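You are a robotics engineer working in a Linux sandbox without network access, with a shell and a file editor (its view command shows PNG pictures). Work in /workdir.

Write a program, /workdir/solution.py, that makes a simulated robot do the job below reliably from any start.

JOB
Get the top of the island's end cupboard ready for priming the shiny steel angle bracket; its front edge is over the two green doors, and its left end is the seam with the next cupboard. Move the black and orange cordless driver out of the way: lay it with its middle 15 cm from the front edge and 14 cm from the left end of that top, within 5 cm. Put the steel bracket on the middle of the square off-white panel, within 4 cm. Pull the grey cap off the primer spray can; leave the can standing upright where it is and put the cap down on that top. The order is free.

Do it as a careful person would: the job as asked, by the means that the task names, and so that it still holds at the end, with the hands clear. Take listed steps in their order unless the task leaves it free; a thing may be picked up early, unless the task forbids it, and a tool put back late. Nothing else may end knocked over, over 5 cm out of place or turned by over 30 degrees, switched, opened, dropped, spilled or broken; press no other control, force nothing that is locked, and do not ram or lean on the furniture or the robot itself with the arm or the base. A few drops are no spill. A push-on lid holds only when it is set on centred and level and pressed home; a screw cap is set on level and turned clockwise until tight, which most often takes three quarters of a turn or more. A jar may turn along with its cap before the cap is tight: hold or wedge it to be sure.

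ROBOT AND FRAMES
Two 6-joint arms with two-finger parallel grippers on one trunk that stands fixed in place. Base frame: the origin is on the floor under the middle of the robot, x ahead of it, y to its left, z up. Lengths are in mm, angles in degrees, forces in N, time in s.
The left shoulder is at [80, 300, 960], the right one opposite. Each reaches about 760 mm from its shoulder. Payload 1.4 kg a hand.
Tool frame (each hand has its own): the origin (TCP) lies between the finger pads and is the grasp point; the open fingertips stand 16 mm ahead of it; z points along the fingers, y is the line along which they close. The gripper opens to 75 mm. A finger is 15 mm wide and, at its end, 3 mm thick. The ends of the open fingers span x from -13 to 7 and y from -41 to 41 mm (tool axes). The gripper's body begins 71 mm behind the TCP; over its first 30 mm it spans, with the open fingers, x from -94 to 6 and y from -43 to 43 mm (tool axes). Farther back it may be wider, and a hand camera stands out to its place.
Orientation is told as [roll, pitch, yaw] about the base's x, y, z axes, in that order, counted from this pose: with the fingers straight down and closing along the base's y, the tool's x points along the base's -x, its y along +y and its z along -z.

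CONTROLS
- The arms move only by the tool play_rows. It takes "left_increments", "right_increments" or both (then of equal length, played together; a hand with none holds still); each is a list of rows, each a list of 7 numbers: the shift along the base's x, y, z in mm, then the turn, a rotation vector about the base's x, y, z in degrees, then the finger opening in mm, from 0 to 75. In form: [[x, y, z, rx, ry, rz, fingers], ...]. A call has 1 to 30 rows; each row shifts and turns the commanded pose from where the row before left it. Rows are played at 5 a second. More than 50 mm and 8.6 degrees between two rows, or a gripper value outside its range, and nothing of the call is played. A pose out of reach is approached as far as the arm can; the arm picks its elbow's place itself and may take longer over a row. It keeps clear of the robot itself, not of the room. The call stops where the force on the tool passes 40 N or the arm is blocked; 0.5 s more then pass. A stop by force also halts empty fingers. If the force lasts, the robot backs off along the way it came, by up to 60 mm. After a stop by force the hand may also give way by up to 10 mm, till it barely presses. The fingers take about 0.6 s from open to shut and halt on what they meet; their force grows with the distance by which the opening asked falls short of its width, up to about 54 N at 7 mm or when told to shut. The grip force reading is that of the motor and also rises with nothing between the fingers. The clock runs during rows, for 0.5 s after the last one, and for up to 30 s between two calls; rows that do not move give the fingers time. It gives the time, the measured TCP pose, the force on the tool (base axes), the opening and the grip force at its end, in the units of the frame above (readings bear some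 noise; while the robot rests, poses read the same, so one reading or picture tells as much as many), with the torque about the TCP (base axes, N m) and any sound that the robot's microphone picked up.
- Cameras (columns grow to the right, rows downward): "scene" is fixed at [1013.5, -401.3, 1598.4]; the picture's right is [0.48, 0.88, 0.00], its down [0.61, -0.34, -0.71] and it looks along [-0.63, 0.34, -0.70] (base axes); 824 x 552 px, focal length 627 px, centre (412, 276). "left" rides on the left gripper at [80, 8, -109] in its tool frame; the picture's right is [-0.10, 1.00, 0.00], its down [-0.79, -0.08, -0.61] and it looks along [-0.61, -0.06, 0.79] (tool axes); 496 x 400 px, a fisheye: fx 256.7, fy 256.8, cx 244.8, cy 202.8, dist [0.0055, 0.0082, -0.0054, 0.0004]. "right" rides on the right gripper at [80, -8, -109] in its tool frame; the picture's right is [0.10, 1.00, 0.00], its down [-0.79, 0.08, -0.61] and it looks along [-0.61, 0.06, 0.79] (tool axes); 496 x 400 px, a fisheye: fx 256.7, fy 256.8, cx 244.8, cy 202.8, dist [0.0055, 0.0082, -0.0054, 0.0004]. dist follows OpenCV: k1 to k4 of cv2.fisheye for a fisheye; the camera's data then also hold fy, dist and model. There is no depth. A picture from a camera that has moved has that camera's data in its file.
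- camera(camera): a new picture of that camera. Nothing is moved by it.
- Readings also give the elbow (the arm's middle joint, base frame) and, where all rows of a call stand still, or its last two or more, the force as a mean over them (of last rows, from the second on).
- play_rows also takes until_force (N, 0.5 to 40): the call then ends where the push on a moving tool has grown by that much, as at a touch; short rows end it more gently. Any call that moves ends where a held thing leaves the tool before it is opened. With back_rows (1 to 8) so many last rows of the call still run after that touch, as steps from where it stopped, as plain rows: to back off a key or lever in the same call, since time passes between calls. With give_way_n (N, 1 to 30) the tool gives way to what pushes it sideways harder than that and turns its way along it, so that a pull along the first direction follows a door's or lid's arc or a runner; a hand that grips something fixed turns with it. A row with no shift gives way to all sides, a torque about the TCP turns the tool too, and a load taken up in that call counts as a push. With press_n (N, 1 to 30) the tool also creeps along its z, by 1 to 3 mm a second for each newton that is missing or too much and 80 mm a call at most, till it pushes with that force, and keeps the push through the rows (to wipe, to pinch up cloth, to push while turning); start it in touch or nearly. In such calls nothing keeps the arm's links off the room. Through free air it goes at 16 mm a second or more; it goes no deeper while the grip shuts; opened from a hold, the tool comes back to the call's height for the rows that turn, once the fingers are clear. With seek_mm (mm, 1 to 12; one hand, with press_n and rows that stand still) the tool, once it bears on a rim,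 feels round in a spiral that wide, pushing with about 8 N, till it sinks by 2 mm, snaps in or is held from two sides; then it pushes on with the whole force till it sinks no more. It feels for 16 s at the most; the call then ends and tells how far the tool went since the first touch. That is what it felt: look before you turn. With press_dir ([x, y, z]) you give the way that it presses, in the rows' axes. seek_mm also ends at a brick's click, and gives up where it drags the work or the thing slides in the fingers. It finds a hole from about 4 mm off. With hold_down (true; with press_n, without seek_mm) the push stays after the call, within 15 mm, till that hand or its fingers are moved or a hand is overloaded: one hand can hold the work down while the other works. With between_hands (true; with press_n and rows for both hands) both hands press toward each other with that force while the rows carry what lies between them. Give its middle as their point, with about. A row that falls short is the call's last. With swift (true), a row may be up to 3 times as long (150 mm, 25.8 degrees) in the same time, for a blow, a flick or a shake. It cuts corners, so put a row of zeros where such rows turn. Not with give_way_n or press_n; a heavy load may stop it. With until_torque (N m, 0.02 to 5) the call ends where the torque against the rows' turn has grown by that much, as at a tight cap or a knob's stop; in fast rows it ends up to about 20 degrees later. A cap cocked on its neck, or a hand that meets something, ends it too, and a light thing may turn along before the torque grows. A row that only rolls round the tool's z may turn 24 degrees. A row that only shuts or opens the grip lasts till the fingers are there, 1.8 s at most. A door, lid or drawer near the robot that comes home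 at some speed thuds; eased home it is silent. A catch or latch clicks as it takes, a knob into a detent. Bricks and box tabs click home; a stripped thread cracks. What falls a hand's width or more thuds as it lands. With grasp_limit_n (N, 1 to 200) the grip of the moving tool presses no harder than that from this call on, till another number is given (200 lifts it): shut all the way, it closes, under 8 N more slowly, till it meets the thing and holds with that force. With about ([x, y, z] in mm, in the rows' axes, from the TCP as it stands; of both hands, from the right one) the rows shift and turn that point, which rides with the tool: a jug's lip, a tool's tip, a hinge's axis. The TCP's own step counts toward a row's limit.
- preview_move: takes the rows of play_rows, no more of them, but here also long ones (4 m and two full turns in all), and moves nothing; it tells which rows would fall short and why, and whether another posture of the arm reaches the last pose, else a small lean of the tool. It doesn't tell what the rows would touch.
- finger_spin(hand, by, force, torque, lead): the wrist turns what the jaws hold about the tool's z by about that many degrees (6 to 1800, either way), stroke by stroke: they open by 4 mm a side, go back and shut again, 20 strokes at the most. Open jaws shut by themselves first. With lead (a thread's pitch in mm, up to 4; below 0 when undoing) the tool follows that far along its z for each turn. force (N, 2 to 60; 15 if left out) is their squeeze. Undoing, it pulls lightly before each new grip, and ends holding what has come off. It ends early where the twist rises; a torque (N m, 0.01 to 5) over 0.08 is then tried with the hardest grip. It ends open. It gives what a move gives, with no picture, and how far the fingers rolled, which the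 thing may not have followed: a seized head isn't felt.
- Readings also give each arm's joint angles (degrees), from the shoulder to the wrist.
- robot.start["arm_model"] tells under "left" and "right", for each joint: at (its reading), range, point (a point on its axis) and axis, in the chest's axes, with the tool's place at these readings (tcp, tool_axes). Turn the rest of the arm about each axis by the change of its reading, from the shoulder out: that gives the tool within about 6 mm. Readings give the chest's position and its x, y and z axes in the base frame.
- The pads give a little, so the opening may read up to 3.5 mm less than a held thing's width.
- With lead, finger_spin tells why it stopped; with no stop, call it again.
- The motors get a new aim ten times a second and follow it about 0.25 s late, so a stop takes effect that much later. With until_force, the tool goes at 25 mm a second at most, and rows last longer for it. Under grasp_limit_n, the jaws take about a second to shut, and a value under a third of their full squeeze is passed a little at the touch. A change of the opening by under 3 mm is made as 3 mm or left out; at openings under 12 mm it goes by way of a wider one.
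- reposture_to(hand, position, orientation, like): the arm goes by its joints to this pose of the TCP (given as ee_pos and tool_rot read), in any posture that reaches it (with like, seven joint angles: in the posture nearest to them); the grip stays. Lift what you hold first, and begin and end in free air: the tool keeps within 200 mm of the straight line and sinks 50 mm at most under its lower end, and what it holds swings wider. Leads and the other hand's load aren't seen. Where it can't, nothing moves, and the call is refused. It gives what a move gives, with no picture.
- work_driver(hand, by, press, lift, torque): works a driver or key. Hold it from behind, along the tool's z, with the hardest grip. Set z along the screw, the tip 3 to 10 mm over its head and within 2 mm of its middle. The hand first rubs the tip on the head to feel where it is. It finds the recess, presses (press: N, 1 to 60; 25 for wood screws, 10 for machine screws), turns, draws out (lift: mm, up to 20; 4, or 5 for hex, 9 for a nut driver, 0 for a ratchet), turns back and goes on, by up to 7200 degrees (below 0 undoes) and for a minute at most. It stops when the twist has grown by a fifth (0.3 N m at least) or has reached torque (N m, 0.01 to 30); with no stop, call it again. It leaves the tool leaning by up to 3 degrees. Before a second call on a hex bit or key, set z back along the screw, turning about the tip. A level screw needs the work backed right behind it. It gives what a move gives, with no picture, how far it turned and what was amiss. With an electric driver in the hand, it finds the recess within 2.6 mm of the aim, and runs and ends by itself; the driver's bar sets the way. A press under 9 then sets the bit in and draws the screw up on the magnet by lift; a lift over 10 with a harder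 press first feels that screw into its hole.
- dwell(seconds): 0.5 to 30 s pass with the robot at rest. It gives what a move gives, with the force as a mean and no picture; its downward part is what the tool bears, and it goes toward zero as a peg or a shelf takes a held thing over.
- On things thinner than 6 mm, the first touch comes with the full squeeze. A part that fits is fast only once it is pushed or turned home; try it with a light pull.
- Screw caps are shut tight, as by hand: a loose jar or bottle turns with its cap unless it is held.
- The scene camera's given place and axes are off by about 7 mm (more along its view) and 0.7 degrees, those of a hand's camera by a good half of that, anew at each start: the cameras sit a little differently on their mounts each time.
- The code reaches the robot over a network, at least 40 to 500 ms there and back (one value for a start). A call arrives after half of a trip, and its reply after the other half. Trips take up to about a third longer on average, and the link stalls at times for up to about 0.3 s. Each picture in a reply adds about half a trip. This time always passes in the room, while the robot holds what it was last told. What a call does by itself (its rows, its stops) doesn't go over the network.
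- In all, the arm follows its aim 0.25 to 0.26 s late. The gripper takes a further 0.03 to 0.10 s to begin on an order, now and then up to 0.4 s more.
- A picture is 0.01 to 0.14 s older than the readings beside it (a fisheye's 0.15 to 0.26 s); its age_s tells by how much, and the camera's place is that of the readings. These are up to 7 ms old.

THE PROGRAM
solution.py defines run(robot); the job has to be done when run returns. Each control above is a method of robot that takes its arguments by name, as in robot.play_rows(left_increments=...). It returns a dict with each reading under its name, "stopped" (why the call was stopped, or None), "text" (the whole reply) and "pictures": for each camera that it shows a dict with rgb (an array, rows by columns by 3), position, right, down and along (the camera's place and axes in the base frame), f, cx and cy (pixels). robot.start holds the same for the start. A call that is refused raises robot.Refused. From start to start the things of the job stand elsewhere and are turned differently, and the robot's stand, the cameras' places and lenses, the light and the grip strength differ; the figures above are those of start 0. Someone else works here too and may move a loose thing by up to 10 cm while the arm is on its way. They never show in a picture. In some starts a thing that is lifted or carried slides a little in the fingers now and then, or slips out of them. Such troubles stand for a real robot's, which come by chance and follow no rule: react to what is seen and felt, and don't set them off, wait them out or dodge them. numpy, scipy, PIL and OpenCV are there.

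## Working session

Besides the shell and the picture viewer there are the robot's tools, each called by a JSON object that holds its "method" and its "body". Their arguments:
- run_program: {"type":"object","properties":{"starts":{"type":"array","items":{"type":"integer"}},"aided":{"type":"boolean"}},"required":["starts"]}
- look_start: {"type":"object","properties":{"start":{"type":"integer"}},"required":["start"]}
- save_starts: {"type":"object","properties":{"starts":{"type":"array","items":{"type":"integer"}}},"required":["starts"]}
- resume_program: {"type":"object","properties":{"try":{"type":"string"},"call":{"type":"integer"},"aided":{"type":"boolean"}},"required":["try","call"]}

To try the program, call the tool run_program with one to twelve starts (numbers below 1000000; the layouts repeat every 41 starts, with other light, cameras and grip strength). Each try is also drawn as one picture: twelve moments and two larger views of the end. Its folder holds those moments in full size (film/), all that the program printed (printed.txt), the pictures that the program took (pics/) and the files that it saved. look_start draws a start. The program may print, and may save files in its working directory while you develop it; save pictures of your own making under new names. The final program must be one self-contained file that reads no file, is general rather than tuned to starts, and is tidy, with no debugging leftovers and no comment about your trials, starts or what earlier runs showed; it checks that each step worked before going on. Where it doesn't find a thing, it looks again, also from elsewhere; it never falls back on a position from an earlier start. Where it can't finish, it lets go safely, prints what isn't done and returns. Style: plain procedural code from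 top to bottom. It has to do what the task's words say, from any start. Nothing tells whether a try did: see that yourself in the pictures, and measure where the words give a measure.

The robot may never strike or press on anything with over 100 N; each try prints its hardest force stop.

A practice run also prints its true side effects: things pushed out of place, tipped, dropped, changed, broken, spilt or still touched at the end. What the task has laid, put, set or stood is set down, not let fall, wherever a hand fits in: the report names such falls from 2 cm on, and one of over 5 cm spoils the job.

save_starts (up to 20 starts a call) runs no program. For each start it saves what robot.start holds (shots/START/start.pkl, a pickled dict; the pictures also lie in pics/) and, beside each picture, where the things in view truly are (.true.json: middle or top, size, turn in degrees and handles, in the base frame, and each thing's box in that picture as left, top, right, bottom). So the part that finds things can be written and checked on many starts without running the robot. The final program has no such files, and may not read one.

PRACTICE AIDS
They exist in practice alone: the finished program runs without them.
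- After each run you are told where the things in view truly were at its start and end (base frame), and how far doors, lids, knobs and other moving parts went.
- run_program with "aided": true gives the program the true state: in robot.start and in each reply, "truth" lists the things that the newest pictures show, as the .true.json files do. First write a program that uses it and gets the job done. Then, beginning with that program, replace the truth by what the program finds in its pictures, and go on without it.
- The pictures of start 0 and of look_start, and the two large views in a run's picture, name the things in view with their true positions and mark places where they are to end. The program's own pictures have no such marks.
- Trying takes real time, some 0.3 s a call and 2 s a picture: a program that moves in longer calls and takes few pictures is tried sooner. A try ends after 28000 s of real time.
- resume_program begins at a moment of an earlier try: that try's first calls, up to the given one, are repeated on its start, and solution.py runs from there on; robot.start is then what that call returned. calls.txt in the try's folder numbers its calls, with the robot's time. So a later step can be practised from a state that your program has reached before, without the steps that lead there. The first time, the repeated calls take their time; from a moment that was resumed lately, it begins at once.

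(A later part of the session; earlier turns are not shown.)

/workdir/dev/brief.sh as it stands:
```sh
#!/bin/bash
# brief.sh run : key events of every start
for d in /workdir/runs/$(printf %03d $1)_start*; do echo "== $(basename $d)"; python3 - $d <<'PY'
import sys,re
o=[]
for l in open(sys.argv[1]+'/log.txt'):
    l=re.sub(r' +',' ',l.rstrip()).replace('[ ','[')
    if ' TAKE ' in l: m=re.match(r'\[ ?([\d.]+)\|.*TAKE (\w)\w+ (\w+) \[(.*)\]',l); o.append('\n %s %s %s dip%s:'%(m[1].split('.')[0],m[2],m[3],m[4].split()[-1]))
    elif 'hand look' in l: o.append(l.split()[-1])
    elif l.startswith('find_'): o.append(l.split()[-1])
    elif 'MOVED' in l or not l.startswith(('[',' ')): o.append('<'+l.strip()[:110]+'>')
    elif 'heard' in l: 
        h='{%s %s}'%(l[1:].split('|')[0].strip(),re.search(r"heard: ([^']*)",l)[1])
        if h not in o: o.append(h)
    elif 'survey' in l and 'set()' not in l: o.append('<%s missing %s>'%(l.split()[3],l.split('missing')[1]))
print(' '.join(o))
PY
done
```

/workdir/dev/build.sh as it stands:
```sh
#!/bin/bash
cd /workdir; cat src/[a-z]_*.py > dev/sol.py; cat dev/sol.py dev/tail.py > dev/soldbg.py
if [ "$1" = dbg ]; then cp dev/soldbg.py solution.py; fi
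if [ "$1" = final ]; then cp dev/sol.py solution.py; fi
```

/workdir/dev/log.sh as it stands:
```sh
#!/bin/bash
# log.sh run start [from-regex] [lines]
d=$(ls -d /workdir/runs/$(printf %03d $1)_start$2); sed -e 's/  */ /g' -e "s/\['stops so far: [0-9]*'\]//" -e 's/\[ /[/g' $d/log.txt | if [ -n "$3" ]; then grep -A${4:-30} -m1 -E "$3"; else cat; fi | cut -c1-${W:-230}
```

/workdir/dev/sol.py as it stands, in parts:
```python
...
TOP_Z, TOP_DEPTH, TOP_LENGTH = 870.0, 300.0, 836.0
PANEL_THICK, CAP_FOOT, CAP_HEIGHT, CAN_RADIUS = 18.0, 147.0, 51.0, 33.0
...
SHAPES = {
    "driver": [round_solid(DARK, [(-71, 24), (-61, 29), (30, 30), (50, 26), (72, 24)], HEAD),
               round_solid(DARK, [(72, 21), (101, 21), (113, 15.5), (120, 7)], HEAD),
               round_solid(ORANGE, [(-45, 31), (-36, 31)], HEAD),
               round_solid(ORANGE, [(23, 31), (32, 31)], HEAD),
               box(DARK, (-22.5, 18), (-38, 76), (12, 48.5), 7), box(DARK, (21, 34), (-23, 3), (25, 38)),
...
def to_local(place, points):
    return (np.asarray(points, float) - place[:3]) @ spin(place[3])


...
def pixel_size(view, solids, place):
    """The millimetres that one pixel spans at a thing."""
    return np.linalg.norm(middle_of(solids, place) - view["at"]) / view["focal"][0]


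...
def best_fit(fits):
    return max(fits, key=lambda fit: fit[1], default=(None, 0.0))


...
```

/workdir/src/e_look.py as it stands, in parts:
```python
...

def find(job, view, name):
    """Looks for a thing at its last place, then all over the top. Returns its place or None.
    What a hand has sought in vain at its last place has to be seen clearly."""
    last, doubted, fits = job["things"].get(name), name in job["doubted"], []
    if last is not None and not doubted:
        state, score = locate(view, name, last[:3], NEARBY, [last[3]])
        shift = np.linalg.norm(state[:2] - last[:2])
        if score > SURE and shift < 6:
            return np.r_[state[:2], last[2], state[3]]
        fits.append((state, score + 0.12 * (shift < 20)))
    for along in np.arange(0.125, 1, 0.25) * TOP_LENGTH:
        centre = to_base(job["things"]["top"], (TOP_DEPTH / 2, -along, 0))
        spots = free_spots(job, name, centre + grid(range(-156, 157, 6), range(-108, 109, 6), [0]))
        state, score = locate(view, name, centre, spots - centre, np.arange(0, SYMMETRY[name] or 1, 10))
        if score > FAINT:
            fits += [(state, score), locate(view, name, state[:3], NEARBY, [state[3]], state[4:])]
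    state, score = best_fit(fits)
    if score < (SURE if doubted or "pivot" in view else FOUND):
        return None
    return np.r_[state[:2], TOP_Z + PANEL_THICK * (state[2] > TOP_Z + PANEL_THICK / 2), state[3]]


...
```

```bash
cd /workdir && dev/brief.sh 20 | cut -c1-330; grep -n "survey\|MOVED\|low scene" runs/020_start0/log.txt | sed -e 's/  */ /g' -e "s/'top': [^]]*\], //" -e 's/\.0//g' | tail -22 | cut -c1-260
```

```text
== 020_start0
0.89 0.89 0.88 0.95 
 23 l driver dip82.: 0.87 0.81 0.80 <test drop of driver at [428.1 229.3 946.1 -111.5 4.8 78.3]> <slipped> 
 97 l driver dip82.: 0.87 0.82 0.80 
 180 r can dip12.: 0.92 0.90 0.83 
 215 l can dip18.: 0.74 0.71 0.66 {271.9 pop} <test drop of cap at [376.6 -0.3 964.7 -41. -1.3 21.8]> <slipped> 
 318 l cap dip40.: 0.81 0.74 0.78 
 397 r bracket dip50.: 0.91 <MOVED 48 ['bracket']> <no longer at its place: bracket> 
 425 r bracket dip50.: 0.87 0.85 0.85 <test drop of bracket at [415.6 -153.2 949.6 -5.9 -9.5 56. ]> <slipped> 
 485 r bracket dip50.: 0.59 0.56 0.59 <scene missing  {'bracket'}> 
 570 r bracket dip50.: <MOVED 69 ['bracket']> <no longer at its place: bracket> <scene missing  {'bracket'}> 
 603 r bracket dip50.: <MOVED 73 ['bracket']> <no longer at its place: bracket> <scene missing  {'bracket'}> 
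 636 r bracket dip60.: <the right hand is held back> <scene missing  {'bracket'}> <not done: bracket>
== 020_start13
0.93 0.89 0.80 0.88 0.88 
 24 l driver dip82.: 0.82 0.78 0.77 <test drop of driver at [468.7 153.9 946. -106.6 8.5 82.1]> <slipped> 0.86 
 91 l driver dip82.: 0.83 0.80 0.77 0.79 
 168 l can dip7.: 0.92 0.87 0.84 
 213 r can dip34.: 0.86 0.78 0.77 {253.5 pop} <test drop of cap at [515.4 -196.8 1106.4 44.7 -6.8 27.6]> {262.6 thud} <slipped> 0.79 
 292 l cap dip40.: 0.36 <the left hand does not see the cap where it should be> 0.79 <scene missing  {'cap'}> <left missing  {'cap'}> <right missing  {'cap'}> <left missing  {'cap'}> <right missing  {'cap'}> 
 385 r bracket dip60.: 0.82 0.84 0.85 <test drop of bracket at [489.4 -288. 978.8 68.3 -0.4 59. ]> <slipped> 0.78 
 437 r bracket dip50.: 0.75 0.74 0.73 0.78 
 502 l cap dip40.: 0.32 <the left hand does not see the cap where it should be> 0.78 <scene missing  {'cap'}> 
 556 r cap dip40.: <MOVED 75 ['cap']> <no longer at its place: cap> 0.78 
 571 l cap dip40.: 0.21 <the left hand does not see the cap where it should be> 0.79 <scene missing  {'cap'}> 
 622 r cap dip40.: <MOVED 85 ['cap']> <no longer at its place: cap> 0.79 <not done: cap>
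== 020_start3
0.85 0.91 0.84 0.91 
 22 l driver dip82.: 0.89 0.83 0.84 <test drop of driver at [422.6 260.9 948.3 -116.4 7.2 77.8]> <slipped> 
 88 l driver dip68.: 0.85 0.83 0.79 
 156 r can dip12.: 0.94 0.91 0.84 
 188 l can dip18.: 0.78 0.76 0.71 {224.8 pop} <test drop of cap at [361. 14.2 930.4 -37.4 -0.1 17.2]> <slipped> <a move was stopped: stopped in row 5 (left hand): the held thing left the tool; the commanded pose is now the > 
 273 l cap dip40.: 0.76 0.77 0.76 
 335 r bracket dip50.: 0.85 0.87 0.89 <test drop of bracket at [366.4 -238. 948.6 -13.2 5.2 51. ]> <slipped> 
 379 r bracket dip50.: 0.84 0.21 <the right hand does not see the bracket where it should be> 
 407 r bracket dip50.: 0.85 0.86 0.85 <all done>
== 020_start8
0.92 0.87 0.89 0.94 
 22 l driver dip82.: 0.86 0.84 0.82 <test drop of driver at [443.8 238.9 946.2 -107.5 4.2 77.5]> <slipped> 
 94 l driver dip68.: 0.85 0.81 0.75 
 171 r can dip12.: 0.96 0.93 0.84 
 218 l can dip18.: 0.76 0.70 0.69 {262.5 pop} <test drop of cap at [501.5 28.9 1090.4 -70.8 1.4 10.6]> <slipped> 
 301 l cap dip40.: 0.54 0.38 <the left hand does not see the cap where it should be> <scene missing  {'cap'}> <left missing  {'cap'}> <right missing  {'cap'}> <left missing  {'cap'}> <right missing  {'cap'}> 
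 391 r bracket dip50.: 0.86 0.87 0.88 <test drop of bracket at [398. -139.3 953.3 -5.2 1.6 45.6]> <slipped> 
 437 r bracket dip50.: 0.88 0.86 0.88 
 504 l cap dip40.: 0.51 0.38 <the left hand does not see the cap where it should be> <scene missing  {'cap'}> <left missing  {'cap'}> <right missing  {'cap'}> <left missing  {'cap'}> <right missing  {'cap'}> <not found: cap> 
 600 l cap dip40.: 0.53 0.39 <the left hand does not see the cap where it should be> <scene missing  {'cap'}> <left missing  {'cap'}> <right missing  {'cap'}> <left missing  {'cap'}> <right missing  {'cap'}> <not found: cap> <not done: cap>
248:[585.3|145] survey 71 scene {'panel': [491, -254, 870, -1], 'driver': [437, 225, 870, -12], 'open can': [579, -16, 870, -0], 'cap': [428, -10, 870, 39], 'bracket': [463, -295, 870, 116]} missing {'bracket'}
251: low scene look 72 bracket [ 384.4 -145.8 870.3 112.9 6.3 3.4] 0.49
252: low scene look 72 bracket [439.5 -72.5 923.4 162.3 8.2 -15. ] 0.61
253:[596.2|147] survey 72 left {'panel': [491, -254, 870, -1], 'driver': [437, 225, 870, -12], 'open can': [579, -16, 870, -0], 'cap': [428, -10, 870, 39], 'bracket': [467, -301, 870, 126]} missing set()
259: low scene look 73 bracket [ 477.1 -295.7 870. 137. -0. -0. ] 0.18
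260: MOVED 73 ['bracket']
264: low scene look 74 can [580.1 -16.7 870. -0. 0. 0. ] 0.42
265: low scene look 75 bracket [ 452.5 -306.3 870. 105.3 -0. 0. ] 0.18
266: low scene look 75 bracket [277.8 4.9 870. 88.3 -0. -0. ] 0.38
267: low scene look 75 bracket [ 580.6 -233.4 888. 89.7 -0. 0. ] 0.37
268: low scene look 75 bracket [ 491.7 -330.2 888. -1.2 -0. 0. ] 0.46
269:[618.1|155] survey 75 scene {'panel': [491, -254, 870, -1], 'driver': [437, 225, 870, -12], 'open can': [579, -16, 870, -0], 'cap': [428, -10, 870, 39], 'bracket': [467, -301, 870, 126]} missing {'bracket'}
272: low scene look 76 bracket [ 383.3 -125.2 900.7 109.6 5.4 0.5] 0.48
273: low scene look 76 bracket [ 390.7 -137.5 887.2 18.5 1.1 9.8] 0.56
274:[629.4|157] survey 76 left {'panel': [491, -254, 870, -1], 'driver': [437, 225, 870, -12], 'open can': [579, -16, 870, -0], 'cap': [428, -10, 870, 39], 'bracket': [580, -542, 870, 149]} missing set()
283: low scene look 77 can [580.2 -16.1 870. -0. 0. 0. ] 0.48
284: low scene look 78 bracket [ 580.3 -578.7 870. 113.6 0. -0. ] 0.36
285: low scene look 78 bracket [272.8 13.2 870. 81.4 -0. -0. ] 0.40
286: low scene look 78 bracket [ 491.6 -330.2 888. -1.2 -0. 0. ] 0.46
287:[650.4|162] survey 78 scene {'panel': [491, -254, 870, -1], 'driver': [437, 225, 870, -12], 'open can': [579, -16, 870, -0], 'cap': [428, -10, 870, 39], 'bracket': [580, -542, 870, 149]} missing {'bracket'}
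290: low scene look 79 bracket [ 598.1 -297. 880.1 104.6 -3. -2.5] 0.57
291:[661.4|165] survey 79 left {'panel': [491, -254, 870, -1], 'driver': [437, 225, 870, -12], 'open can': [579, -16, 870, -0], 'cap': [428, -10, 870, 39], 'bracket': [599, -604, 870, 145]} missing set()
```

View /workdir/runs/020_start0/film.png

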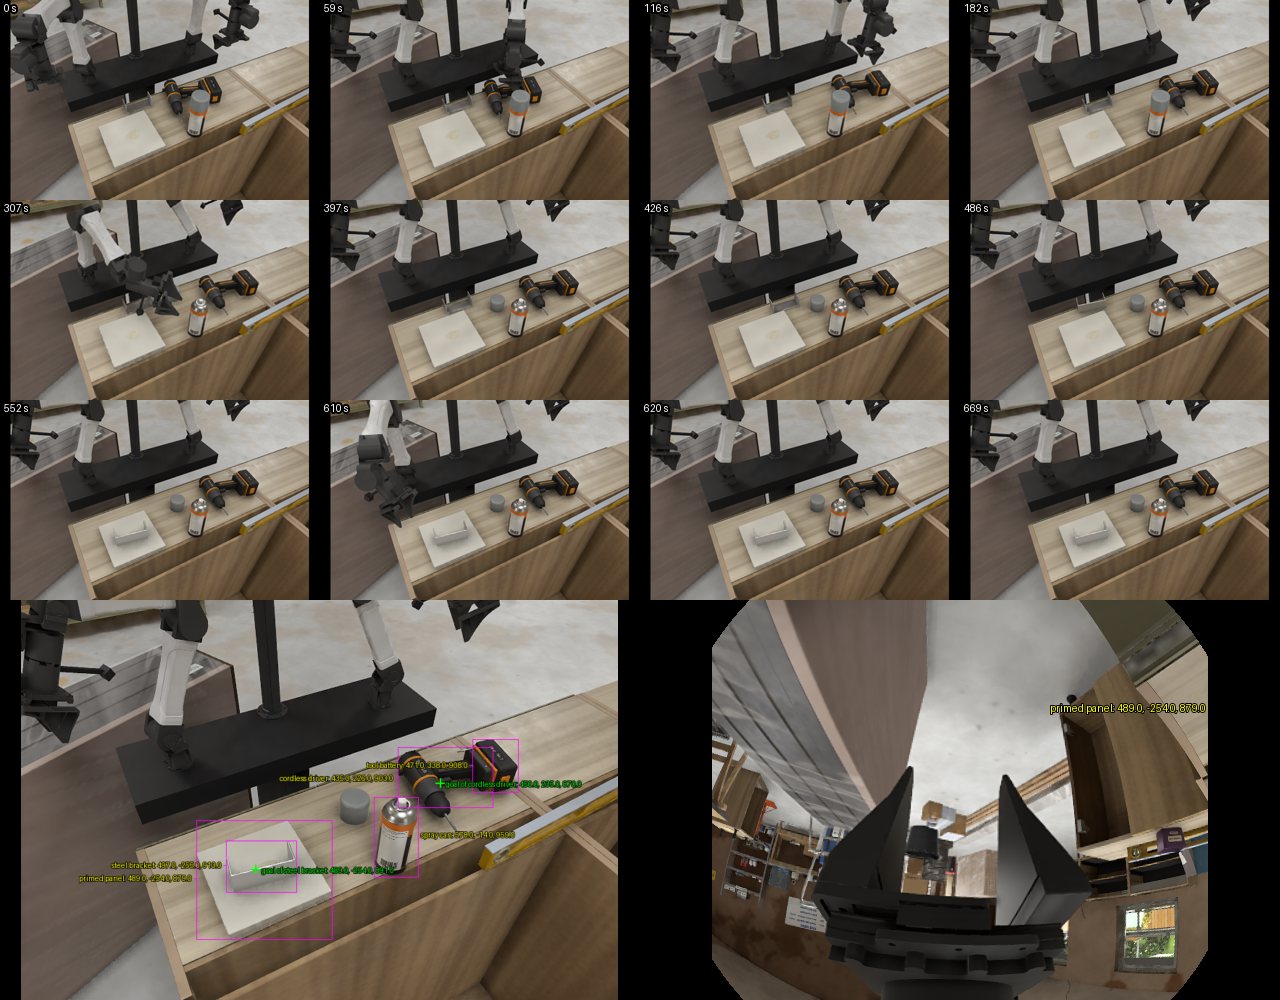

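```bash
cd /workdir && python3 - <<'EOF'
def edit(p,*pairs):
    s=open(p).read()
    for a,b in pairs:
        assert s.count(a)==1,(p,a,s.count(a)); s=s.replace(a,b)
    open(p,'w').write(s)
edit('src/e_look.py',
('''    state, score = best_fit(fits)
''','''    state, score = best_fit(fit for fit in fits if is_plausible(job, view, name, fit[0]))
'''),
('''def find(job''','''def is_plausible(job, view, name, state):
    """Whether a fitted thing stands on the top, and, if a hand sees it, near enough to be told apart."""
    x, y, z = to_local(job["things"]["top"], state[:3])
    return (-15 < x < TOP_DEPTH + 15 and -TOP_LENGTH - 15 < y < 15 and -20 < z < PANEL_THICK + 20
            and np.abs(state[4:]).max() < 8 and ("pivot" not in view or pixel_size(view, SHAPES[name], state) < 2.2))


def find(job'''))
EOF
dev/build.sh dbg; W=210 dev/log.sh 20 3 'test drop of cap' 12;  W=210 dev/log.sh 20 3 'test drop of bracket' 22
```

```text
test drop of cap at [361. 14.2 930.4 -37.4 -0.1 17.2]
[240.0| 70] l 1 [360.5 14.8 929.1 -37.4 -0.1 17.3] miss [-0.5 0.6 -1.3 0. -0. 0.1] F [1. -0.2 1.4] w 75.0 
[241.4| 70] l 1 [360.8 15.1 929.4 -36.9 0. 17.3] miss [0.3 0.3 0.3 0.5 0.1 0. ] F [0.8 0.5 0.9] w 63.2 
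slipped
[241.4| 70] LAY left cap [-1.2 4.5 28.5 -79.6 0.8 16.8] [362. 14. 870. 42.7] 141
[241.4| 70] route left [359.9 15.6 931.1 -36.9 0.3 17.1] [359. 16. 932.8 -36.9 0.5 17. ] [358.1 16.5 934.5 -36.9 0.8 16.8] {'top': 21}
[243.2| 70] l 3 [358. 14.9 931.7 -37. 0.4 17. ] miss [-0.1 -1.6 -2.8 -0.1 -0.4 0.2] F [3.6 -2.3 -1.7] w 63.2 
 ! play a move was stopped: stopped in row 5 (left hand): the held thing left the tool; the commanded pose is now the measured one
a move was stopped: stopped in row 5 (left hand): the held thing left the tool; the commanded pose is now the measured one
[247.6| 71] r 1 [572.5 11. 980.4 90.9 -0.3 11.4] miss [0.4 -0.6 0.3 -0.1 -0. -0.1] F [-0.2 -0.1 -0.2] w 75.0 
[250.6| 71] r 10 [571.8 -72. 1013.1 90.9 -0.8 11.8] miss [-2. 0.3 3.9 -0. -0.5 0.4] F [-10.1 1.8 -1.7] w 75.0 
[252.2| 71] l 1 [363.3 8.5 933.9 -37.6 0.7 12.3] miss [-0.3 1. -2.2 -0. 0.2 0.5] F [0.2 -0.2 -0.4] w 74.5 
[255.1| 71] l 10 [298.5 58.9 966.6 -37.8 0.9 12.1] miss [1.2 -0.1 2.6 -0.2 0.3 -0.2] F [2.5 -1.8 -0.3] w 74.5 
test drop of bracket at [366.4 -238. 948.6 -13.2 5.2 51. ]
[368.6| 99] r 1 [368.3 -236.7 949.6 -13.1 5.6 50.6] miss [1.9 1.3 1. 0.1 0.4 -0.4] F [-1.4 0.1 -1.6] w 20.5 
[370.0| 99] r 1 [370.2 -236. 950.8 -13.1 5.9 50.1] miss [1.9 0.7 1.2 0.1 0.4 -0.4] F [-1.6 0.5 -1.2] w 0.0 
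slipped
[371.6| 99] r 1 [370.4 -236. 950.9 -13.1 5.9 50.1] miss [0.2 0. 0.1 0. 0. 0. ] F [-1.2 0.7 -1. ] w 50.2 
[374.6| 99] r 10 [319.7 -228.6 1027.8 -12.9 6.2 50.2] miss [3.9 1.6 -0. 0.2 0.2 0.1] F [0.6 -1.4 -2.5] w 50.2 
[374.6| 99] route right [253.1 -320.7 1038.5 -30.9 4.1 55.1] [186.6 -412.9 1049.3 -49. 2.1 60.1] [120. -505. 1060. -67. -0. 65.] {}
[379.8| 99] r 21 [119.3 -506.8 1062.6 -67. 0.4 64.6] miss [-0.7 -1.8 2.6 -0. 0.4 -0.4] F [1.1 2.1 -3.5] w 50.2 
 low scene look 53 can [572.1 12.2 870. 0. -0. -0. ] 0.50
 low scene look 54 bracket [547.1 -258.8 888. 3.1 -0. 0. ] 0.49
[379.8|105] survey 54 scene {'top': [302.0, 424.0, 870.0, 0.0], 'panel': [501.0, -181.0, 870.0, 4.0], 'driver': [442.0, 277.0, 870.0, -21.0], 'open can': [572.0, 12.0, 870.0, 0.0], 'cap': [429.0, 8.0, 870.0, 0.
[379.8|105] TAKE right bracket [-58.5 0. 32. -90. 0. 50. ]
[379.8|105] route right [167.6 -413.3 1039.9 -48.9 0.2 59.7] [216. -319.9 1017.2 -30.9 0.1 54.9] [264.3 -226.4 994.4 -12.8 0. 50. ] {}
[390.6|105] r 21 [264.5 -224.9 997.1 -12.8 0.5 50. ] miss [0.2 1.5 2.7 -0. 0.5 -0. ] F [0.4 -1.1 2.3] w 50.2 
 hand look 56 bracket [351.9 -183.2 868.8 78.8 -0.8 -0.6] [8.9 1.1 -1.2 1.6 -0.8 -0.6] 0.84
[396.9|108] r 8 [300.8 -234.1 948.9 -11.5 0.3 50.6] miss [-0.4 -0.3 0.6 -0.3 -0.3 -0.1] F [-1.7 0.7 0.8] w 50.2 
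 low scene look 57 bracket [362.9 -216.2 870. 77.6 0. 0. ] 0.40
 hand look 58 bracket [344. -187.1 868.1 76.7 -0.6 0. ] [-7.9 -3.9 -0.7 -2.1 0.1 0.6] 0.21
the right hand does not see the bracket where it should be
[402.4|110] r 10 [249.1 -223.3 1021.2 -11.1 0.2 51.2] miss [1.2 0.3 -5.4 0.4 -0.1 0.6] F [0.2 -1.3 -3. ] w 50.2 
[402.4|110] route right [206.1 -317.2 1034.1 -29.7 0.2 55.8] [163. -411.1 1047.1 -48.4 0.1 60.4] [120. -505. 1060. -67. -0. 65.] {}
[407.0|110] r 18 [118.3 -500.1 1061.2 -67. -0.1 64.8] miss [-1.7 4.9 1.2 -0. -0.1 -0.2] F [0.1 2.3 -4.1] w 50.2 
 low scene look 59 can [572.1 12.2 870. 0. -0. -0. ] 0.49
```

{"method": "run_program", "body": {"starts": [410,411,412,413,414,415,416,417,418,419,420,421]}}

```text
start 410: the program ran to its end; ended at 296 s after 121 calls; force stops 0; side effects: none; picture: runs/021_start410/film.png
truly, at the start (base frame, mm): cordless driver middle [389.0, 55.0, 903.0], turned -18.0 degrees; island end cupboard top top [450.0, -43.0, 870.0], turned -90.0 degrees; steel bracket middle [345.0, -161.0, 895.0], turned -94.0 degrees; primed panel middle [489.0, -254.0, 879.0], turned 89.0 degrees; spray can middle [576.0, -17.0, 959.0], turned -80.0 degrees; tool battery middle [437.0, 163.0, 908.0], turned -18.0 degrees; battery one release catch middle [491.0, 143.0, 907.0], turned to -0.0 degrees (shut 0.0, open 12.0); cordless driver trigger middle [413.0, 37.0, 902.0], slid to -0.0 (shut 0.0, open 9.0); cordless driver direction switch middle [329.0, -24.0, 899.0], slid to 0.0 (shut 0.0, open 14.0); cordless driver chuck middle [462.0, -28.0, 900.0], turned to 0.0 degrees (shut 0.0, open 360.0); lid middle [576.0, -17.0, 1043.0], turned -80.0 degrees
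truly, at the end (base frame, mm): cordless driver middle [437.0, 222.0, 903.0], turned -14.0 degrees; island end cupboard top top [450.0, -43.0, 870.0], turned -90.0 degrees; steel bracket middle [502.0, -256.0, 913.0], turned -93.0 degrees; primed panel middle [489.0, -254.0, 879.0], turned 89.0 degrees; spray can middle [578.0, -15.0, 959.0], turned -81.0 degrees; tool battery middle [477.0, 333.0, 908.0], turned -14.0 degrees
truly, parts that move: battery one release catch turns from 0 (shut) to 12 (open) degrees: -0 at the start, -0 to -0 on the way, -0 at the end; cordless driver trigger slides from 0 (shut) to 9 (open) mm: -0 at the start, -0 to -0 on the way, -0 at the end; cordless driver direction switch slides from 0 (shut) to 14 (open) mm: 0 at the start, 0 to 0 on the way, 0 at the end; cordless driver chuck turns from 0 (shut) to 360 (open) degrees: 0 at the start, -1.1 to 0 on the way, -1.1 at the end; island inner door turns from 0 (shut) to 100 (open) degrees: 0 at the start, 0 to 0 on the way, 0 at the end; island end door turns from 0 (shut) to 100 (open) degrees: 0 at the start, 0 to 0 on the way, 0 at the end
all done

start 411: the program ran to its end; ended at 321 s after 120 calls; force stops 0; side effects: none; picture: runs/021_start411/film.png
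truly, at the start (base frame, mm): cordless driver middle [389.0, 55.0, 903.0], turned -18.0 degrees; island end cupboard top top [450.0, -43.0, 870.0], turned -90.0 degrees; steel bracket middle [356.0, -211.0, 895.0], turned 92.0 degrees; primed panel middle [526.0, -293.0, 879.0], turned 98.0 degrees; spray can middle [577.0, -41.0, 959.0], turned -82.0 degrees; tool battery middle [437.0, 163.0, 908.0], turned -18.0 degrees; battery one release catch middle [491.0, 143.0, 907.0], turned to -0.0 degrees (shut 0.0, open 12.0); cordless driver trigger middle [413.0, 37.0, 902.0], slid to -0.0 (shut 0.0, open 9.0); cordless driver direction switch middle [329.0, -24.0, 899.0], slid to 0.0 (shut 0.0, open 14.0); cordless driver chuck middle [462.0, -28.0, 900.0], turned to 0.0 degrees (shut 0.0, open 360.0); lid middle [577.0, -41.0, 1043.0], turned -82.0 degrees
truly, at the end (base frame, mm): cordless driver middle [431.0, 228.0, 903.0], turned -14.0 degrees; island end cupboard top top [450.0, -43.0, 870.0], turned -90.0 degrees; steel bracket middle [531.0, -294.0, 913.0], turned 91.0 degrees; primed panel middle [526.0, -293.0, 879.0], turned 98.0 degrees; spray can middle [580.0, -43.0, 959.0], turned -81.0 degrees; lid middle [367.0, -394.0, 895.0], turned -139.0 degrees; tool battery middle [471.0, 339.0, 908.0], turned -14.0 degrees
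truly, parts that move: battery one release catch turns from 0 (shut) to 12 (open) degrees: -0 at the start, -0 to -0 on the way, -0 at the end; cordless driver trigger slides from 0 (shut) to 9 (open) mm: -0 at the start, -0 to -0 on the way, -0 at the end; cordless driver direction switch slides from 0 (shut) to 14 (open) mm: 0 at the start, 0 to 0 on the way, 0 at the end; cordless driver chuck turns from 0 (shut) to 360 (open) degrees: 0 at the start, -0.7 to 0.1 on the way, -0.7 at the end; island inner door turns from 0 (shut) to 100 (open) degrees: 0 at the start, 0 to 0 on the way, 0 at the end; island end door turns from 0 (shut) to 100 (open) degrees: 0 at the start, 0 to 0 on the way, 0 at the end
all done

start 412: the program ran to its end; ended at 318 s after 118 calls; force stops 0; side effects: none; picture: runs/021_start412/film.png
truly, at the start (base frame, mm): cordless driver middle [389.0, 105.0, 903.0], turned -18.0 degrees; island end cupboard top top [450.0, 7.0, 870.0], turned -90.0 degrees; steel bracket middle [343.0, -102.0, 895.0], turned 102.0 degrees; primed panel middle [513.0, -225.0, 879.0], turned -169.0 degrees; spray can middle [522.0, -49.0, 959.0], turned 89.0 degrees; tool battery middle [437.0, 213.0, 908.0], turned -18.0 degrees; battery one release catch middle [491.0, 193.0, 907.0], turned to -0.0 degrees (shut 0.0, open 12.0); cordless driver trigger middle [413.0, 87.0, 902.0], slid to -0.0 (shut 0.0, open 9.0); cordless driver direction switch middle [329.0, 26.0, 899.0], slid to 0.0 (shut 0.0, open 14.0); cordless driver chuck middle [462.0, 22.0, 900.0], turned to 0.0 degrees (shut 0.0, open 360.0); lid middle [522.0, -49.0, 1043.0], turned 89.0 degrees
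truly, at the end (base frame, mm): cordless driver middle [442.0, 264.0, 903.0], turned -13.0 degrees; island end cupboard top top [450.0, 7.0, 870.0], turned -90.0 degrees; steel bracket middle [518.0, -220.0, 913.0], turned 100.0 degrees; primed panel middle [513.0, -225.0, 879.0], turned -169.0 degrees; spray can middle [527.0, -49.0, 959.0], turned 89.0 degrees; lid middle [370.0, -339.0, 895.0], turned 60.0 degrees; tool battery middle [481.0, 376.0, 908.0], turned -13.0 degrees; cordless driver direction switch middle [390.0, 180.0, 899.0], slid to 0.0 (shut 0.0, open 14.0); cordless driver trigger middle [468.0, 248.0, 902.0], slid to -0.0 (shut 0.0, open 9.0)
truly, parts that move: battery one release catch turns from 0 (shut) to 12 (open) degrees: -0 at the start, -0 to -0 on the way, -0 at the end; cordless driver trigger slides from 0 (shut) to 9 (open) mm: -0 at the start, -0 to -0 on the way, -0 at the end; cordless driver direction switch slides from 0 (shut) to 14 (open) mm: 0 at the start, 0 to 0 on the way, 0 at the end; cordless driver chuck turns from 0 (shut) to 360 (open) degrees: 0 at the start, -0.5 to 0 on the way, -0.5 at the end; island inner door turns from 0 (shut) to 100 (open) degrees: 0 at the start, 0 to 0 on the way, 0 at the end; island end door turns from 0 (shut) to 100 (open) degrees: 0 at the start, 0 to 0 on the way, 0 at the end
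all done

start 413: the program ran to its end; ended at 294 s after 123 calls; force stops 0; side effects: none; picture: runs/021_start413/film.png
truly, at the start (base frame, mm): cordless driver middle [389.0, 105.0, 903.0], turned -18.0 degrees; island end cupboard top top [450.0, 7.0, 870.0], turned -90.0 degrees; steel bracket middle [343.0, -187.0, 895.0], turned 75.0 degrees; primed panel middle [502.0, -180.0, 879.0], turned -176.0 degrees; spray can middle [570.0, 11.0, 959.0], turned 161.0 degrees; tool battery middle [437.0, 213.0, 908.0], turned -18.0 degrees; battery one release catch middle [491.0, 193.0, 907.0], turned to -0.0 degrees (shut 0.0, open 12.0); cordless driver trigger middle [413.0, 87.0, 902.0], slid to -0.0 (shut 0.0, open 9.0); cordless driver direction switch middle [329.0, 26.0, 899.0], slid to 0.0 (shut 0.0, open 14.0); cordless driver chuck middle [462.0, 22.0, 900.0], turned to 0.0 degrees (shut 0.0, open 360.0); lid middle [570.0, 11.0, 1043.0], turned 161.0 degrees
truly, at the end (base frame, mm): cordless driver middle [442.0, 276.0, 903.0], turned -13.0 degrees; island end cupboard top top [450.0, 7.0, 870.0], turned -90.0 degrees; steel bracket middle [507.0, -183.0, 913.0], turned 77.0 degrees; primed panel middle [502.0, -180.0, 879.0], turned -176.0 degrees; spray can middle [571.0, 13.0, 959.0], turned 160.0 degrees; tool battery middle [480.0, 387.0, 908.0], turned -13.0 degrees; cordless driver direction switch middle [390.0, 191.0, 899.0], slid to 0.0 (shut 0.0, open 14.0)
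truly, parts that move: battery one release catch turns from 0 (shut) to 12 (open) degrees: -0 at the start, -0 to -0 on the way, -0 at the end; cordless driver trigger slides from 0 (shut) to 9 (open) mm: -0 at the start, -0 to -0 on the way, -0 at the end; cordless driver direction switch slides from 0 (shut) to 14 (open) mm: 0 at the start, 0 to 0 on the way, 0 at the end; cordless driver chuck turns from 0 (shut) to 360 (open) degrees: 0 at the start, -0.2 to 0 on the way, -0.2 at the end; island inner door turns from 0 (shut) to 100 (open) degrees: 0 at the start, 0 to 0 on the way, 0 at the end; island end door turns from 0 (shut) to 100 (open) degrees: 0 at the start, 0 to 0 on the way, 0 at the end
all done

start 414: the program ran to its end; ended at 305 s after 112 calls; force stops 0; side effects: none; picture: runs/021_start414/film.png
truly, at the start (base frame, mm): cordless driver middle [389.0, 55.0, 903.0], turned -18.0 degrees; island end cupboard top top [450.0, -43.0, 870.0], turned -90.0 degrees; steel bracket middle [350.0, -200.0, 895.0], turned -90.0 degrees; primed panel middle [517.0, -274.0, 879.0], turned 91.0 degrees; spray can middle [527.0, -120.0, 959.0], turned -85.0 degrees; tool battery middle [437.0, 163.0, 908.0], turned -18.0 degrees; battery one release catch middle [491.0, 143.0, 907.0], turned to -0.0 degrees (shut 0.0, open 12.0); cordless driver trigger middle [413.0, 37.0, 902.0], slid to -0.0 (shut 0.0, open 9.0); cordless driver direction switch middle [329.0, -24.0, 899.0], slid to 0.0 (shut 0.0, open 14.0); cordless driver chuck middle [462.0, -28.0, 900.0], turned to 0.0 degrees (shut 0.0, open 360.0); lid middle [527.0, -120.0, 1043.0], turned -85.0 degrees
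truly, at the end (base frame, mm): cordless driver middle [429.0, 224.0, 903.0], turned -13.0 degrees; island end cupboard top top [450.0, -43.0, 870.0], turned -90.0 degrees; steel bracket middle [523.0, -270.0, 913.0], turned -88.0 degrees; primed panel middle [517.0, -274.0, 879.0], turned 91.0 degrees; spray can middle [529.0, -121.0, 959.0], turned -85.0 degrees; tool battery middle [468.0, 335.0, 908.0], turned -13.0 degrees
truly, parts that move: battery one release catch turns from 0 (shut) to 12 (open) degrees: -0 at the start, -0 to -0 on the way, -0 at the end; cordless driver trigger slides from 0 (shut) to 9 (open) mm: -0 at the start, -0 to -0 on the way, -0 at the end; cordless driver direction switch slides from 0 (shut) to 14 (open) mm: 0 at the start, 0 to 0 on the way, 0 at the end; cordless driver chuck turns from 0 (shut) to 360 (open) degrees: 0 at the start, -0.8 to 0 on the way, -0.8 at the end; island inner door turns from 0 (shut) to 100 (open) degrees: 0 at the start, 0 to 0 on the way, 0 at the end; island end door turns from 0 (shut) to 100 (open) degrees: 0 at the start, 0 to 0 on the way, 0 at the end
all done

start 415: the program ran to its end; ended at 316 s after 119 calls; force stops 0; side effects: none; picture: runs/021_start415/film.png
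truly, at the start (base frame, mm): cordless driver middle [389.0, 105.0, 903.0], turned -18.0 degrees; island end cupboard top top [450.0, 7.0, 870.0], turned -90.0 degrees; steel bracket middle [343.0, -267.0, 895.0], turned 109.0 degrees; primed panel middle [500.0, -200.0, 879.0], turned -90.0 degrees; spray can middle [568.0, 6.0, 959.0], turned -131.0 degrees; tool battery middle [437.0, 213.0, 908.0], turned -18.0 degrees; battery one release catch middle [491.0, 193.0, 907.0], turned to -0.0 degrees (shut 0.0, open 12.0); cordless driver trigger middle [413.0, 87.0, 902.0], slid to -0.0 (shut 0.0, open 9.0); cordless driver direction switch middle [329.0, 26.0, 899.0], slid to 0.0 (shut 0.0, open 14.0); cordless driver chuck middle [462.0, 22.0, 900.0], turned to 0.0 degrees (shut 0.0, open 360.0); lid middle [568.0, 6.0, 1043.0], turned -131.0 degrees
truly, at the end (base frame, mm): cordless driver middle [445.0, 282.0, 903.0], turned 17.0 degrees; island end cupboard top top [450.0, 7.0, 870.0], turned -90.0 degrees; steel bracket middle [504.0, -205.0, 913.0], turned 111.0 degrees; primed panel middle [500.0, -200.0, 879.0], turned -90.0 degrees; spray can middle [568.0, 9.0, 959.0], turned -131.0 degrees; tool battery middle [422.0, 398.0, 908.0], turned 17.0 degrees
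truly, parts that move: battery one release catch turns from 0 (shut) to 12 (open) degrees: -0 at the start, -0 to -0 on the way, -0 at the end; cordless driver trigger slides from 0 (shut) to 9 (open) mm: -0 at the start, -0 to -0 on the way, -0 at the end; cordless driver direction switch slides from 0 (shut) to 14 (open) mm: 0 at the start, 0 to 0 on the way, 0 at the end; cordless driver chuck turns from 0 (shut) to 360 (open) degrees: 0 at the start, -0.1 to 0.3 on the way, 0.3 at the end; island inner door turns from 0 (shut) to 100 (open) degrees: 0 at the start, 0 to 0 on the way, 0 at the end; island end door turns from 0 (shut) to 100 (open) degrees: 0 at the start, 0 to 0 on the way, 0 at the end
all done

start 416: the program ran to its end; ended at 298 s after 117 calls; force stops 0; side effects: none; picture: runs/021_start416/film.png
truly, at the start (base frame, mm): cordless driver middle [389.0, 55.0, 903.0], turned -18.0 degrees; island end cupboard top top [450.0, -43.0, 870.0], turned -90.0 degrees; steel bracket middle [350.0, -200.0, 895.0], turned -90.0 degrees; primed panel middle [504.0, -258.0, 879.0], turned -95.0 degrees; spray can middle [553.0, 43.0, 959.0], turned -79.0 degrees; tool battery middle [437.0, 163.0, 908.0], turned -18.0 degrees; battery one release catch middle [491.0, 143.0, 907.0], turned to -0.0 degrees (shut 0.0, open 12.0); cordless driver trigger middle [413.0, 37.0, 902.0], slid to -0.0 (shut 0.0, open 9.0); cordless driver direction switch middle [329.0, -24.0, 899.0], slid to 0.0 (shut 0.0, open 14.0); lid middle [553.0, 43.0, 1043.0], turned -79.0 degrees; cordless driver chuck middle [462.0, -28.0, 900.0], turned to 0.0 degrees (shut 0.0, open 360.0)
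truly, at the end (base frame, mm): cordless driver middle [434.0, 225.0, 903.0], turned -14.0 degrees; island end cupboard top top [450.0, -43.0, 870.0], turned -90.0 degrees; steel bracket middle [514.0, -255.0, 913.0], turned -91.0 degrees; primed panel middle [504.0, -258.0, 879.0], turned -95.0 degrees; spray can middle [557.0, 44.0, 959.0], turned -79.0 degrees; tool battery middle [474.0, 336.0, 908.0], turned -14.0 degrees
truly, parts that move: battery one release catch turns from 0 (shut) to 12 (open) degrees: -0 at the start, -0 to -0 on the way, -0 at the end; cordless driver trigger slides from 0 (shut) to 9 (open) mm: -0 at the start, -0 to -0 on the way, -0 at the end; cordless driver direction switch slides from 0 (shut) to 14 (open) mm: 0 at the start, 0 to 0 on the way, 0 at the end; cordless driver chuck turns from 0 (shut) to 360 (open) degrees: 0 at the start, -0.7 to 0.1 on the way, -0.7 at the end; island inner door turns from 0 (shut) to 100 (open) degrees: 0 at the start, 0 to 0 on the way, 0 at the end; island end door turns from 0 (shut) to 100 (open) degrees: 0 at the start, 0 to 0 on the way, 0 at the end
all done

start 417: the program ran to its end; ended at 288 s after 115 calls; force stops 0; side effects: none; picture: runs/021_start417/film.png
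truly, at the start (base frame, mm): cordless driver middle [389.0, 5.0, 903.0], turned -18.0 degrees; island end cupboard top top [450.0, -93.0, 870.0], turned -90.0 degrees; steel bracket middle [350.0, -250.0, 895.0], turned -90.0 degrees; primed panel middle [516.0, -326.0, 879.0], turned 79.0 degrees; spray can middle [575.0, -86.0, 959.0], turned 77.0 degrees; tool battery middle [437.0, 113.0, 908.0], turned -18.0 degrees; battery one release catch middle [491.0, 93.0, 907.0], turned to -0.0 degrees (shut 0.0, open 12.0); cordless driver trigger middle [413.0, -13.0, 902.0], slid to -0.0 (shut 0.0, open 9.0); cordless driver direction switch middle [329.0, -74.0, 899.0], slid to 0.0 (shut 0.0, open 14.0); cordless driver chuck middle [462.0, -78.0, 900.0], turned to 0.0 degrees (shut 0.0, open 360.0)
truly, at the end (base frame, mm): cordless driver middle [430.0, 181.0, 903.0], turned -12.0 degrees; island end cupboard top top [450.0, -93.0, 870.0], turned -90.0 degrees; steel bracket middle [524.0, -332.0, 913.0], turned -90.0 degrees; primed panel middle [516.0, -326.0, 879.0], turned 79.0 degrees; spray can middle [578.0, -86.0, 959.0], turned 76.0 degrees; tool battery middle [467.0, 292.0, 908.0], turned -12.0 degrees
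truly, parts that move: battery one release catch turns from 0 (shut) to 12 (open) degrees: -0 at the start, -0 to -0 on the way, -0 at the end; cordless driver trigger slides from 0 (shut) to 9 (open) mm: -0 at the start, -0 to -0 on the way, -0 at the end; cordless driver direction switch slides from 0 (shut) to 14 (open) mm: 0 at the start, 0 to 0 on the way, 0 at the end; cordless driver chuck turns from 0 (shut) to 360 (open) degrees: 0 at the start, -0.1 to 0.1 on the way, 0.1 at the end; island inner door turns from 0 (shut) to 100 (open) degrees: 0 at the start, 0 to 0 on the way, 0 at the end; island end door turns from 0 (shut) to 100 (open) degrees: 0 at the start, 0 to 0 on the way, 0 at the end
all done

start 418: the program ran to its end; ended at 320 s after 122 calls; force stops 0; side effects: none; picture: runs/021_start418/film.png
truly, at the start (base frame, mm): cordless driver middle [389.0, 55.0, 903.0], turned -18.0 degrees; island end cupboard top top [450.0, -43.0, 870.0], turned -90.0 degrees; steel bracket middle [350.0, -200.0, 895.0], turned -90.0 degrees; primed panel middle [524.0, -199.0, 879.0], turned -99.0 degrees; spray can middle [556.0, -21.0, 959.0], turned -120.0 degrees; tool battery middle [437.0, 163.0, 908.0], turned -18.0 degrees; battery one release catch middle [491.0, 143.0, 907.0], turned to -0.0 degrees (shut 0.0, open 12.0); cordless driver trigger middle [413.0, 37.0, 902.0], slid to -0.0 (shut 0.0, open 9.0); cordless driver direction switch middle [329.0, -24.0, 899.0], slid to 0.0 (shut 0.0, open 14.0); cordless driver chuck middle [462.0, -28.0, 900.0], turned to 0.0 degrees (shut 0.0, open 360.0); lid middle [556.0, -21.0, 1043.0], turned -120.0 degrees
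truly, at the end (base frame, mm): cordless driver middle [439.0, 223.0, 903.0], turned -14.0 degrees; island end cupboard top top [450.0, -43.0, 870.0], turned -90.0 degrees; steel bracket middle [528.0, -193.0, 913.0], turned -91.0 degrees; primed panel middle [524.0, -199.0, 879.0], turned -99.0 degrees; spray can middle [559.0, -19.0, 959.0], turned -121.0 degrees; tool battery middle [478.0, 334.0, 908.0], turned -14.0 degrees
truly, parts that move: battery one release catch turns from 0 (shut) to 12 (open) degrees: -0 at the start, -0 to -0 on the way, -0 at the end; cordless driver trigger slides from 0 (shut) to 9 (open) mm: -0 at the start, -0 to -0 on the way, -0 at the end; cordless driver direction switch slides from 0 (shut) to 14 (open) mm: 0 at the start, 0 to 0 on the way, 0 at the end; cordless driver chuck turns from 0 (shut) to 360 (open) degrees: 0 at the start, -0.7 to 0 on the way, -0.7 at the end; island inner door turns from 0 (shut) to 100 (open) degrees: 0 at the start, 0 to 0 on the way, 0 at the end; island end door turns from 0 (shut) to 100 (open) degrees: 0 at the start, 0 to 0 on the way, 0 at the end
all done

start 419: the program ran to its end; ended at 328 s after 121 calls; force stops 0; side effects: none; picture: runs/021_start419/film.png
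truly, at the start (base frame, mm): cordless driver middle [389.0, 55.0, 903.0], turned -18.0 degrees; island end cupboard top top [450.0, -43.0, 870.0], turned -90.0 degrees; steel bracket middle [359.0, -145.0, 895.0], turned -25.0 degrees; primed panel middle [492.0, -311.0, 879.0], turned -179.0 degrees; spray can middle [535.0, -117.0, 959.0], turned -55.0 degrees; tool battery middle [437.0, 163.0, 908.0], turned -18.0 degrees; battery one release catch middle [491.0, 143.0, 907.0], turned to -0.0 degrees (shut 0.0, open 12.0); cordless driver trigger middle [413.0, 37.0, 902.0], slid to -0.0 (shut 0.0, open 9.0); cordless driver direction switch middle [329.0, -24.0, 899.0], slid to 0.0 (shut 0.0, open 14.0); cordless driver chuck middle [462.0, -28.0, 900.0], turned to 0.0 degrees (shut 0.0, open 360.0)
truly, at the end (base frame, mm): cordless driver middle [432.0, 220.0, 903.0], turned -14.0 degrees; island end cupboard top top [450.0, -43.0, 870.0], turned -90.0 degrees; steel bracket middle [490.0, -310.0, 913.0], turned -25.0 degrees; primed panel middle [492.0, -311.0, 879.0], turned -179.0 degrees; spray can middle [537.0, -119.0, 959.0], turned -54.0 degrees; tool battery middle [473.0, 330.0, 908.0], turned -14.0 degrees
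truly, parts that move: battery one release catch turns from 0 (shut) to 12 (open) degrees: -0 at the start, -0 to -0 on the way, -0 at the end; cordless driver trigger slides from 0 (shut) to 9 (open) mm: -0 at the start, -0 to -0 on the way, -0 at the end; cordless driver direction switch slides from 0 (shut) to 14 (open) mm: 0 at the start, 0 to 0 on the way, 0 at the end; cordless driver chuck turns from 0 (shut) to 360 (open) degrees: 0 at the start, 0 to 0 on the way, -0 at the end; island inner door turns from 0 (shut) to 100 (open) degrees: 0 at the start, 0 to 0 on the way, 0 at the end; island end door turns from 0 (shut) to 100 (open) degrees: 0 at the start, 0 to 0 on the way, 0 at the end
all done

start 420: the program ran to its end; ended at 316 s after 117 calls; force stops 0; side effects: none; picture: runs/021_start420/film.png
truly, at the start (base frame, mm): cordless driver middle [389.0, 55.0, 903.0], turned -18.0 degrees; island end cupboard top top [450.0, -43.0, 870.0], turned -90.0 degrees; steel bracket middle [346.0, -135.0, 895.0], turned -89.0 degrees; primed panel middle [462.0, -360.0, 879.0], turned 6.0 degrees; spray can middle [561.0, -175.0, 959.0], turned 53.0 degrees; tool battery middle [437.0, 163.0, 908.0], turned -18.0 degrees; battery one release catch middle [491.0, 143.0, 907.0], turned to -0.0 degrees (shut 0.0, open 12.0); cordless driver trigger middle [413.0, 37.0, 902.0], slid to -0.0 (shut 0.0, open 9.0); cordless driver direction switch middle [329.0, -24.0, 899.0], slid to 0.0 (shut 0.0, open 14.0); cordless driver chuck middle [462.0, -28.0, 900.0], turned to 0.0 degrees (shut 0.0, open 360.0); lid middle [561.0, -175.0, 1043.0], turned 53.0 degrees
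truly, at the end (base frame, mm): cordless driver middle [436.0, 226.0, 903.0], turned 1.0 degrees; island end cupboard top top [450.0, -43.0, 870.0], turned -90.0 degrees; steel bracket middle [471.0, -361.0, 913.0], turned -87.0 degrees; primed panel middle [462.0, -360.0, 879.0], turned 6.0 degrees; spray can middle [564.0, -177.0, 959.0], turned 54.0 degrees; tool battery middle [446.0, 344.0, 908.0], turned 1.0 degrees
truly, parts that move: battery one release catch turns from 0 (shut) to 12 (open) degrees: -0 at the start, -0 to -0 on the way, -0 at the end; cordless driver trigger slides from 0 (shut) to 9 (open) mm: -0 at the start, -0 to -0 on the way, -0 at the end; cordless driver direction switch slides from 0 (shut) to 14 (open) mm: 0 at the start, 0 to 0 on the way, 0 at the end; cordless driver chuck turns from 0 (shut) to 360 (open) degrees: 0 at the start, -1 to 0 on the way, -1 at the end; island inner door turns from 0 (shut) to 100 (open) degrees: 0 at the start, 0 to 0 on the way, 0 at the end; island end door turns from 0 (shut) to 100 (open) degrees: 0 at the start, 0 to 0 on the way, 0 at the end
all done

start 421: the program ran to its end; ended at 280 s after 119 calls; force stops 0; side effects: none; picture: runs/021_start421/film.png
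truly, at the start (base frame, mm): cordless driver middle [389.0, 105.0, 903.0], turned -18.0 degrees; island end cupboard top top [450.0, 7.0, 870.0], turned -90.0 degrees; steel bracket middle [345.0, -169.0, 895.0], turned 92.0 degrees; primed panel middle [515.0, -209.0, 879.0], turned -7.0 degrees; spray can middle [574.0, -22.0, 959.0], turned 163.0 degrees; tool battery middle [437.0, 213.0, 908.0], turned -18.0 degrees; battery one release catch middle [491.0, 193.0, 907.0], turned to -0.0 degrees (shut 0.0, open 12.0); cordless driver trigger middle [413.0, 87.0, 902.0], slid to -0.0 (shut 0.0, open 9.0); cordless driver direction switch middle [329.0, 26.0, 899.0], slid to 0.0 (shut 0.0, open 14.0); cordless driver chuck middle [462.0, 22.0, 900.0], turned to 0.0 degrees (shut 0.0, open 360.0); lid middle [574.0, -22.0, 1043.0], turned 163.0 degrees
truly, at the end (base frame, mm): cordless driver middle [435.0, 276.0, 903.0], turned -13.0 degrees; island end cupboard top top [450.0, 7.0, 870.0], turned -90.0 degrees; steel bracket middle [523.0, -208.0, 913.0], turned 91.0 degrees; primed panel middle [515.0, -209.0, 879.0], turned -7.0 degrees; spray can middle [578.0, -24.0, 959.0], turned 164.0 degrees; lid middle [362.0, -335.0, 895.0], turned 121.0 degrees; tool battery middle [472.0, 388.0, 908.0], turned -13.0 degrees; cordless driver direction switch middle [383.0, 192.0, 899.0], slid to 0.0 (shut 0.0, open 14.0)
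truly, parts that move: battery one release catch turns from 0 (shut) to 12 (open) degrees: -0 at the start, -0 to -0 on the way, -0 at the end; cordless driver trigger slides from 0 (shut) to 9 (open) mm: -0 at the start, -0 to -0 on the way, -0 at the end; cordless driver direction switch slides from 0 (shut) to 14 (open) mm: 0 at the start, 0 to 0 on the way, 0 at the end; cordless driver chuck turns from 0 (shut) to 360 (open) degrees: 0 at the start, 0 to 0.4 on the way, 0.4 at the end; island inner door turns from 0 (shut) to 100 (open) degrees: 0 at the start, 0 to 0 on the way, 0 at the end; island end door turns from 0 (shut) to 100 (open) degrees: 0 at the start, 0 to 0 on the way, 0 at the end
all done
```

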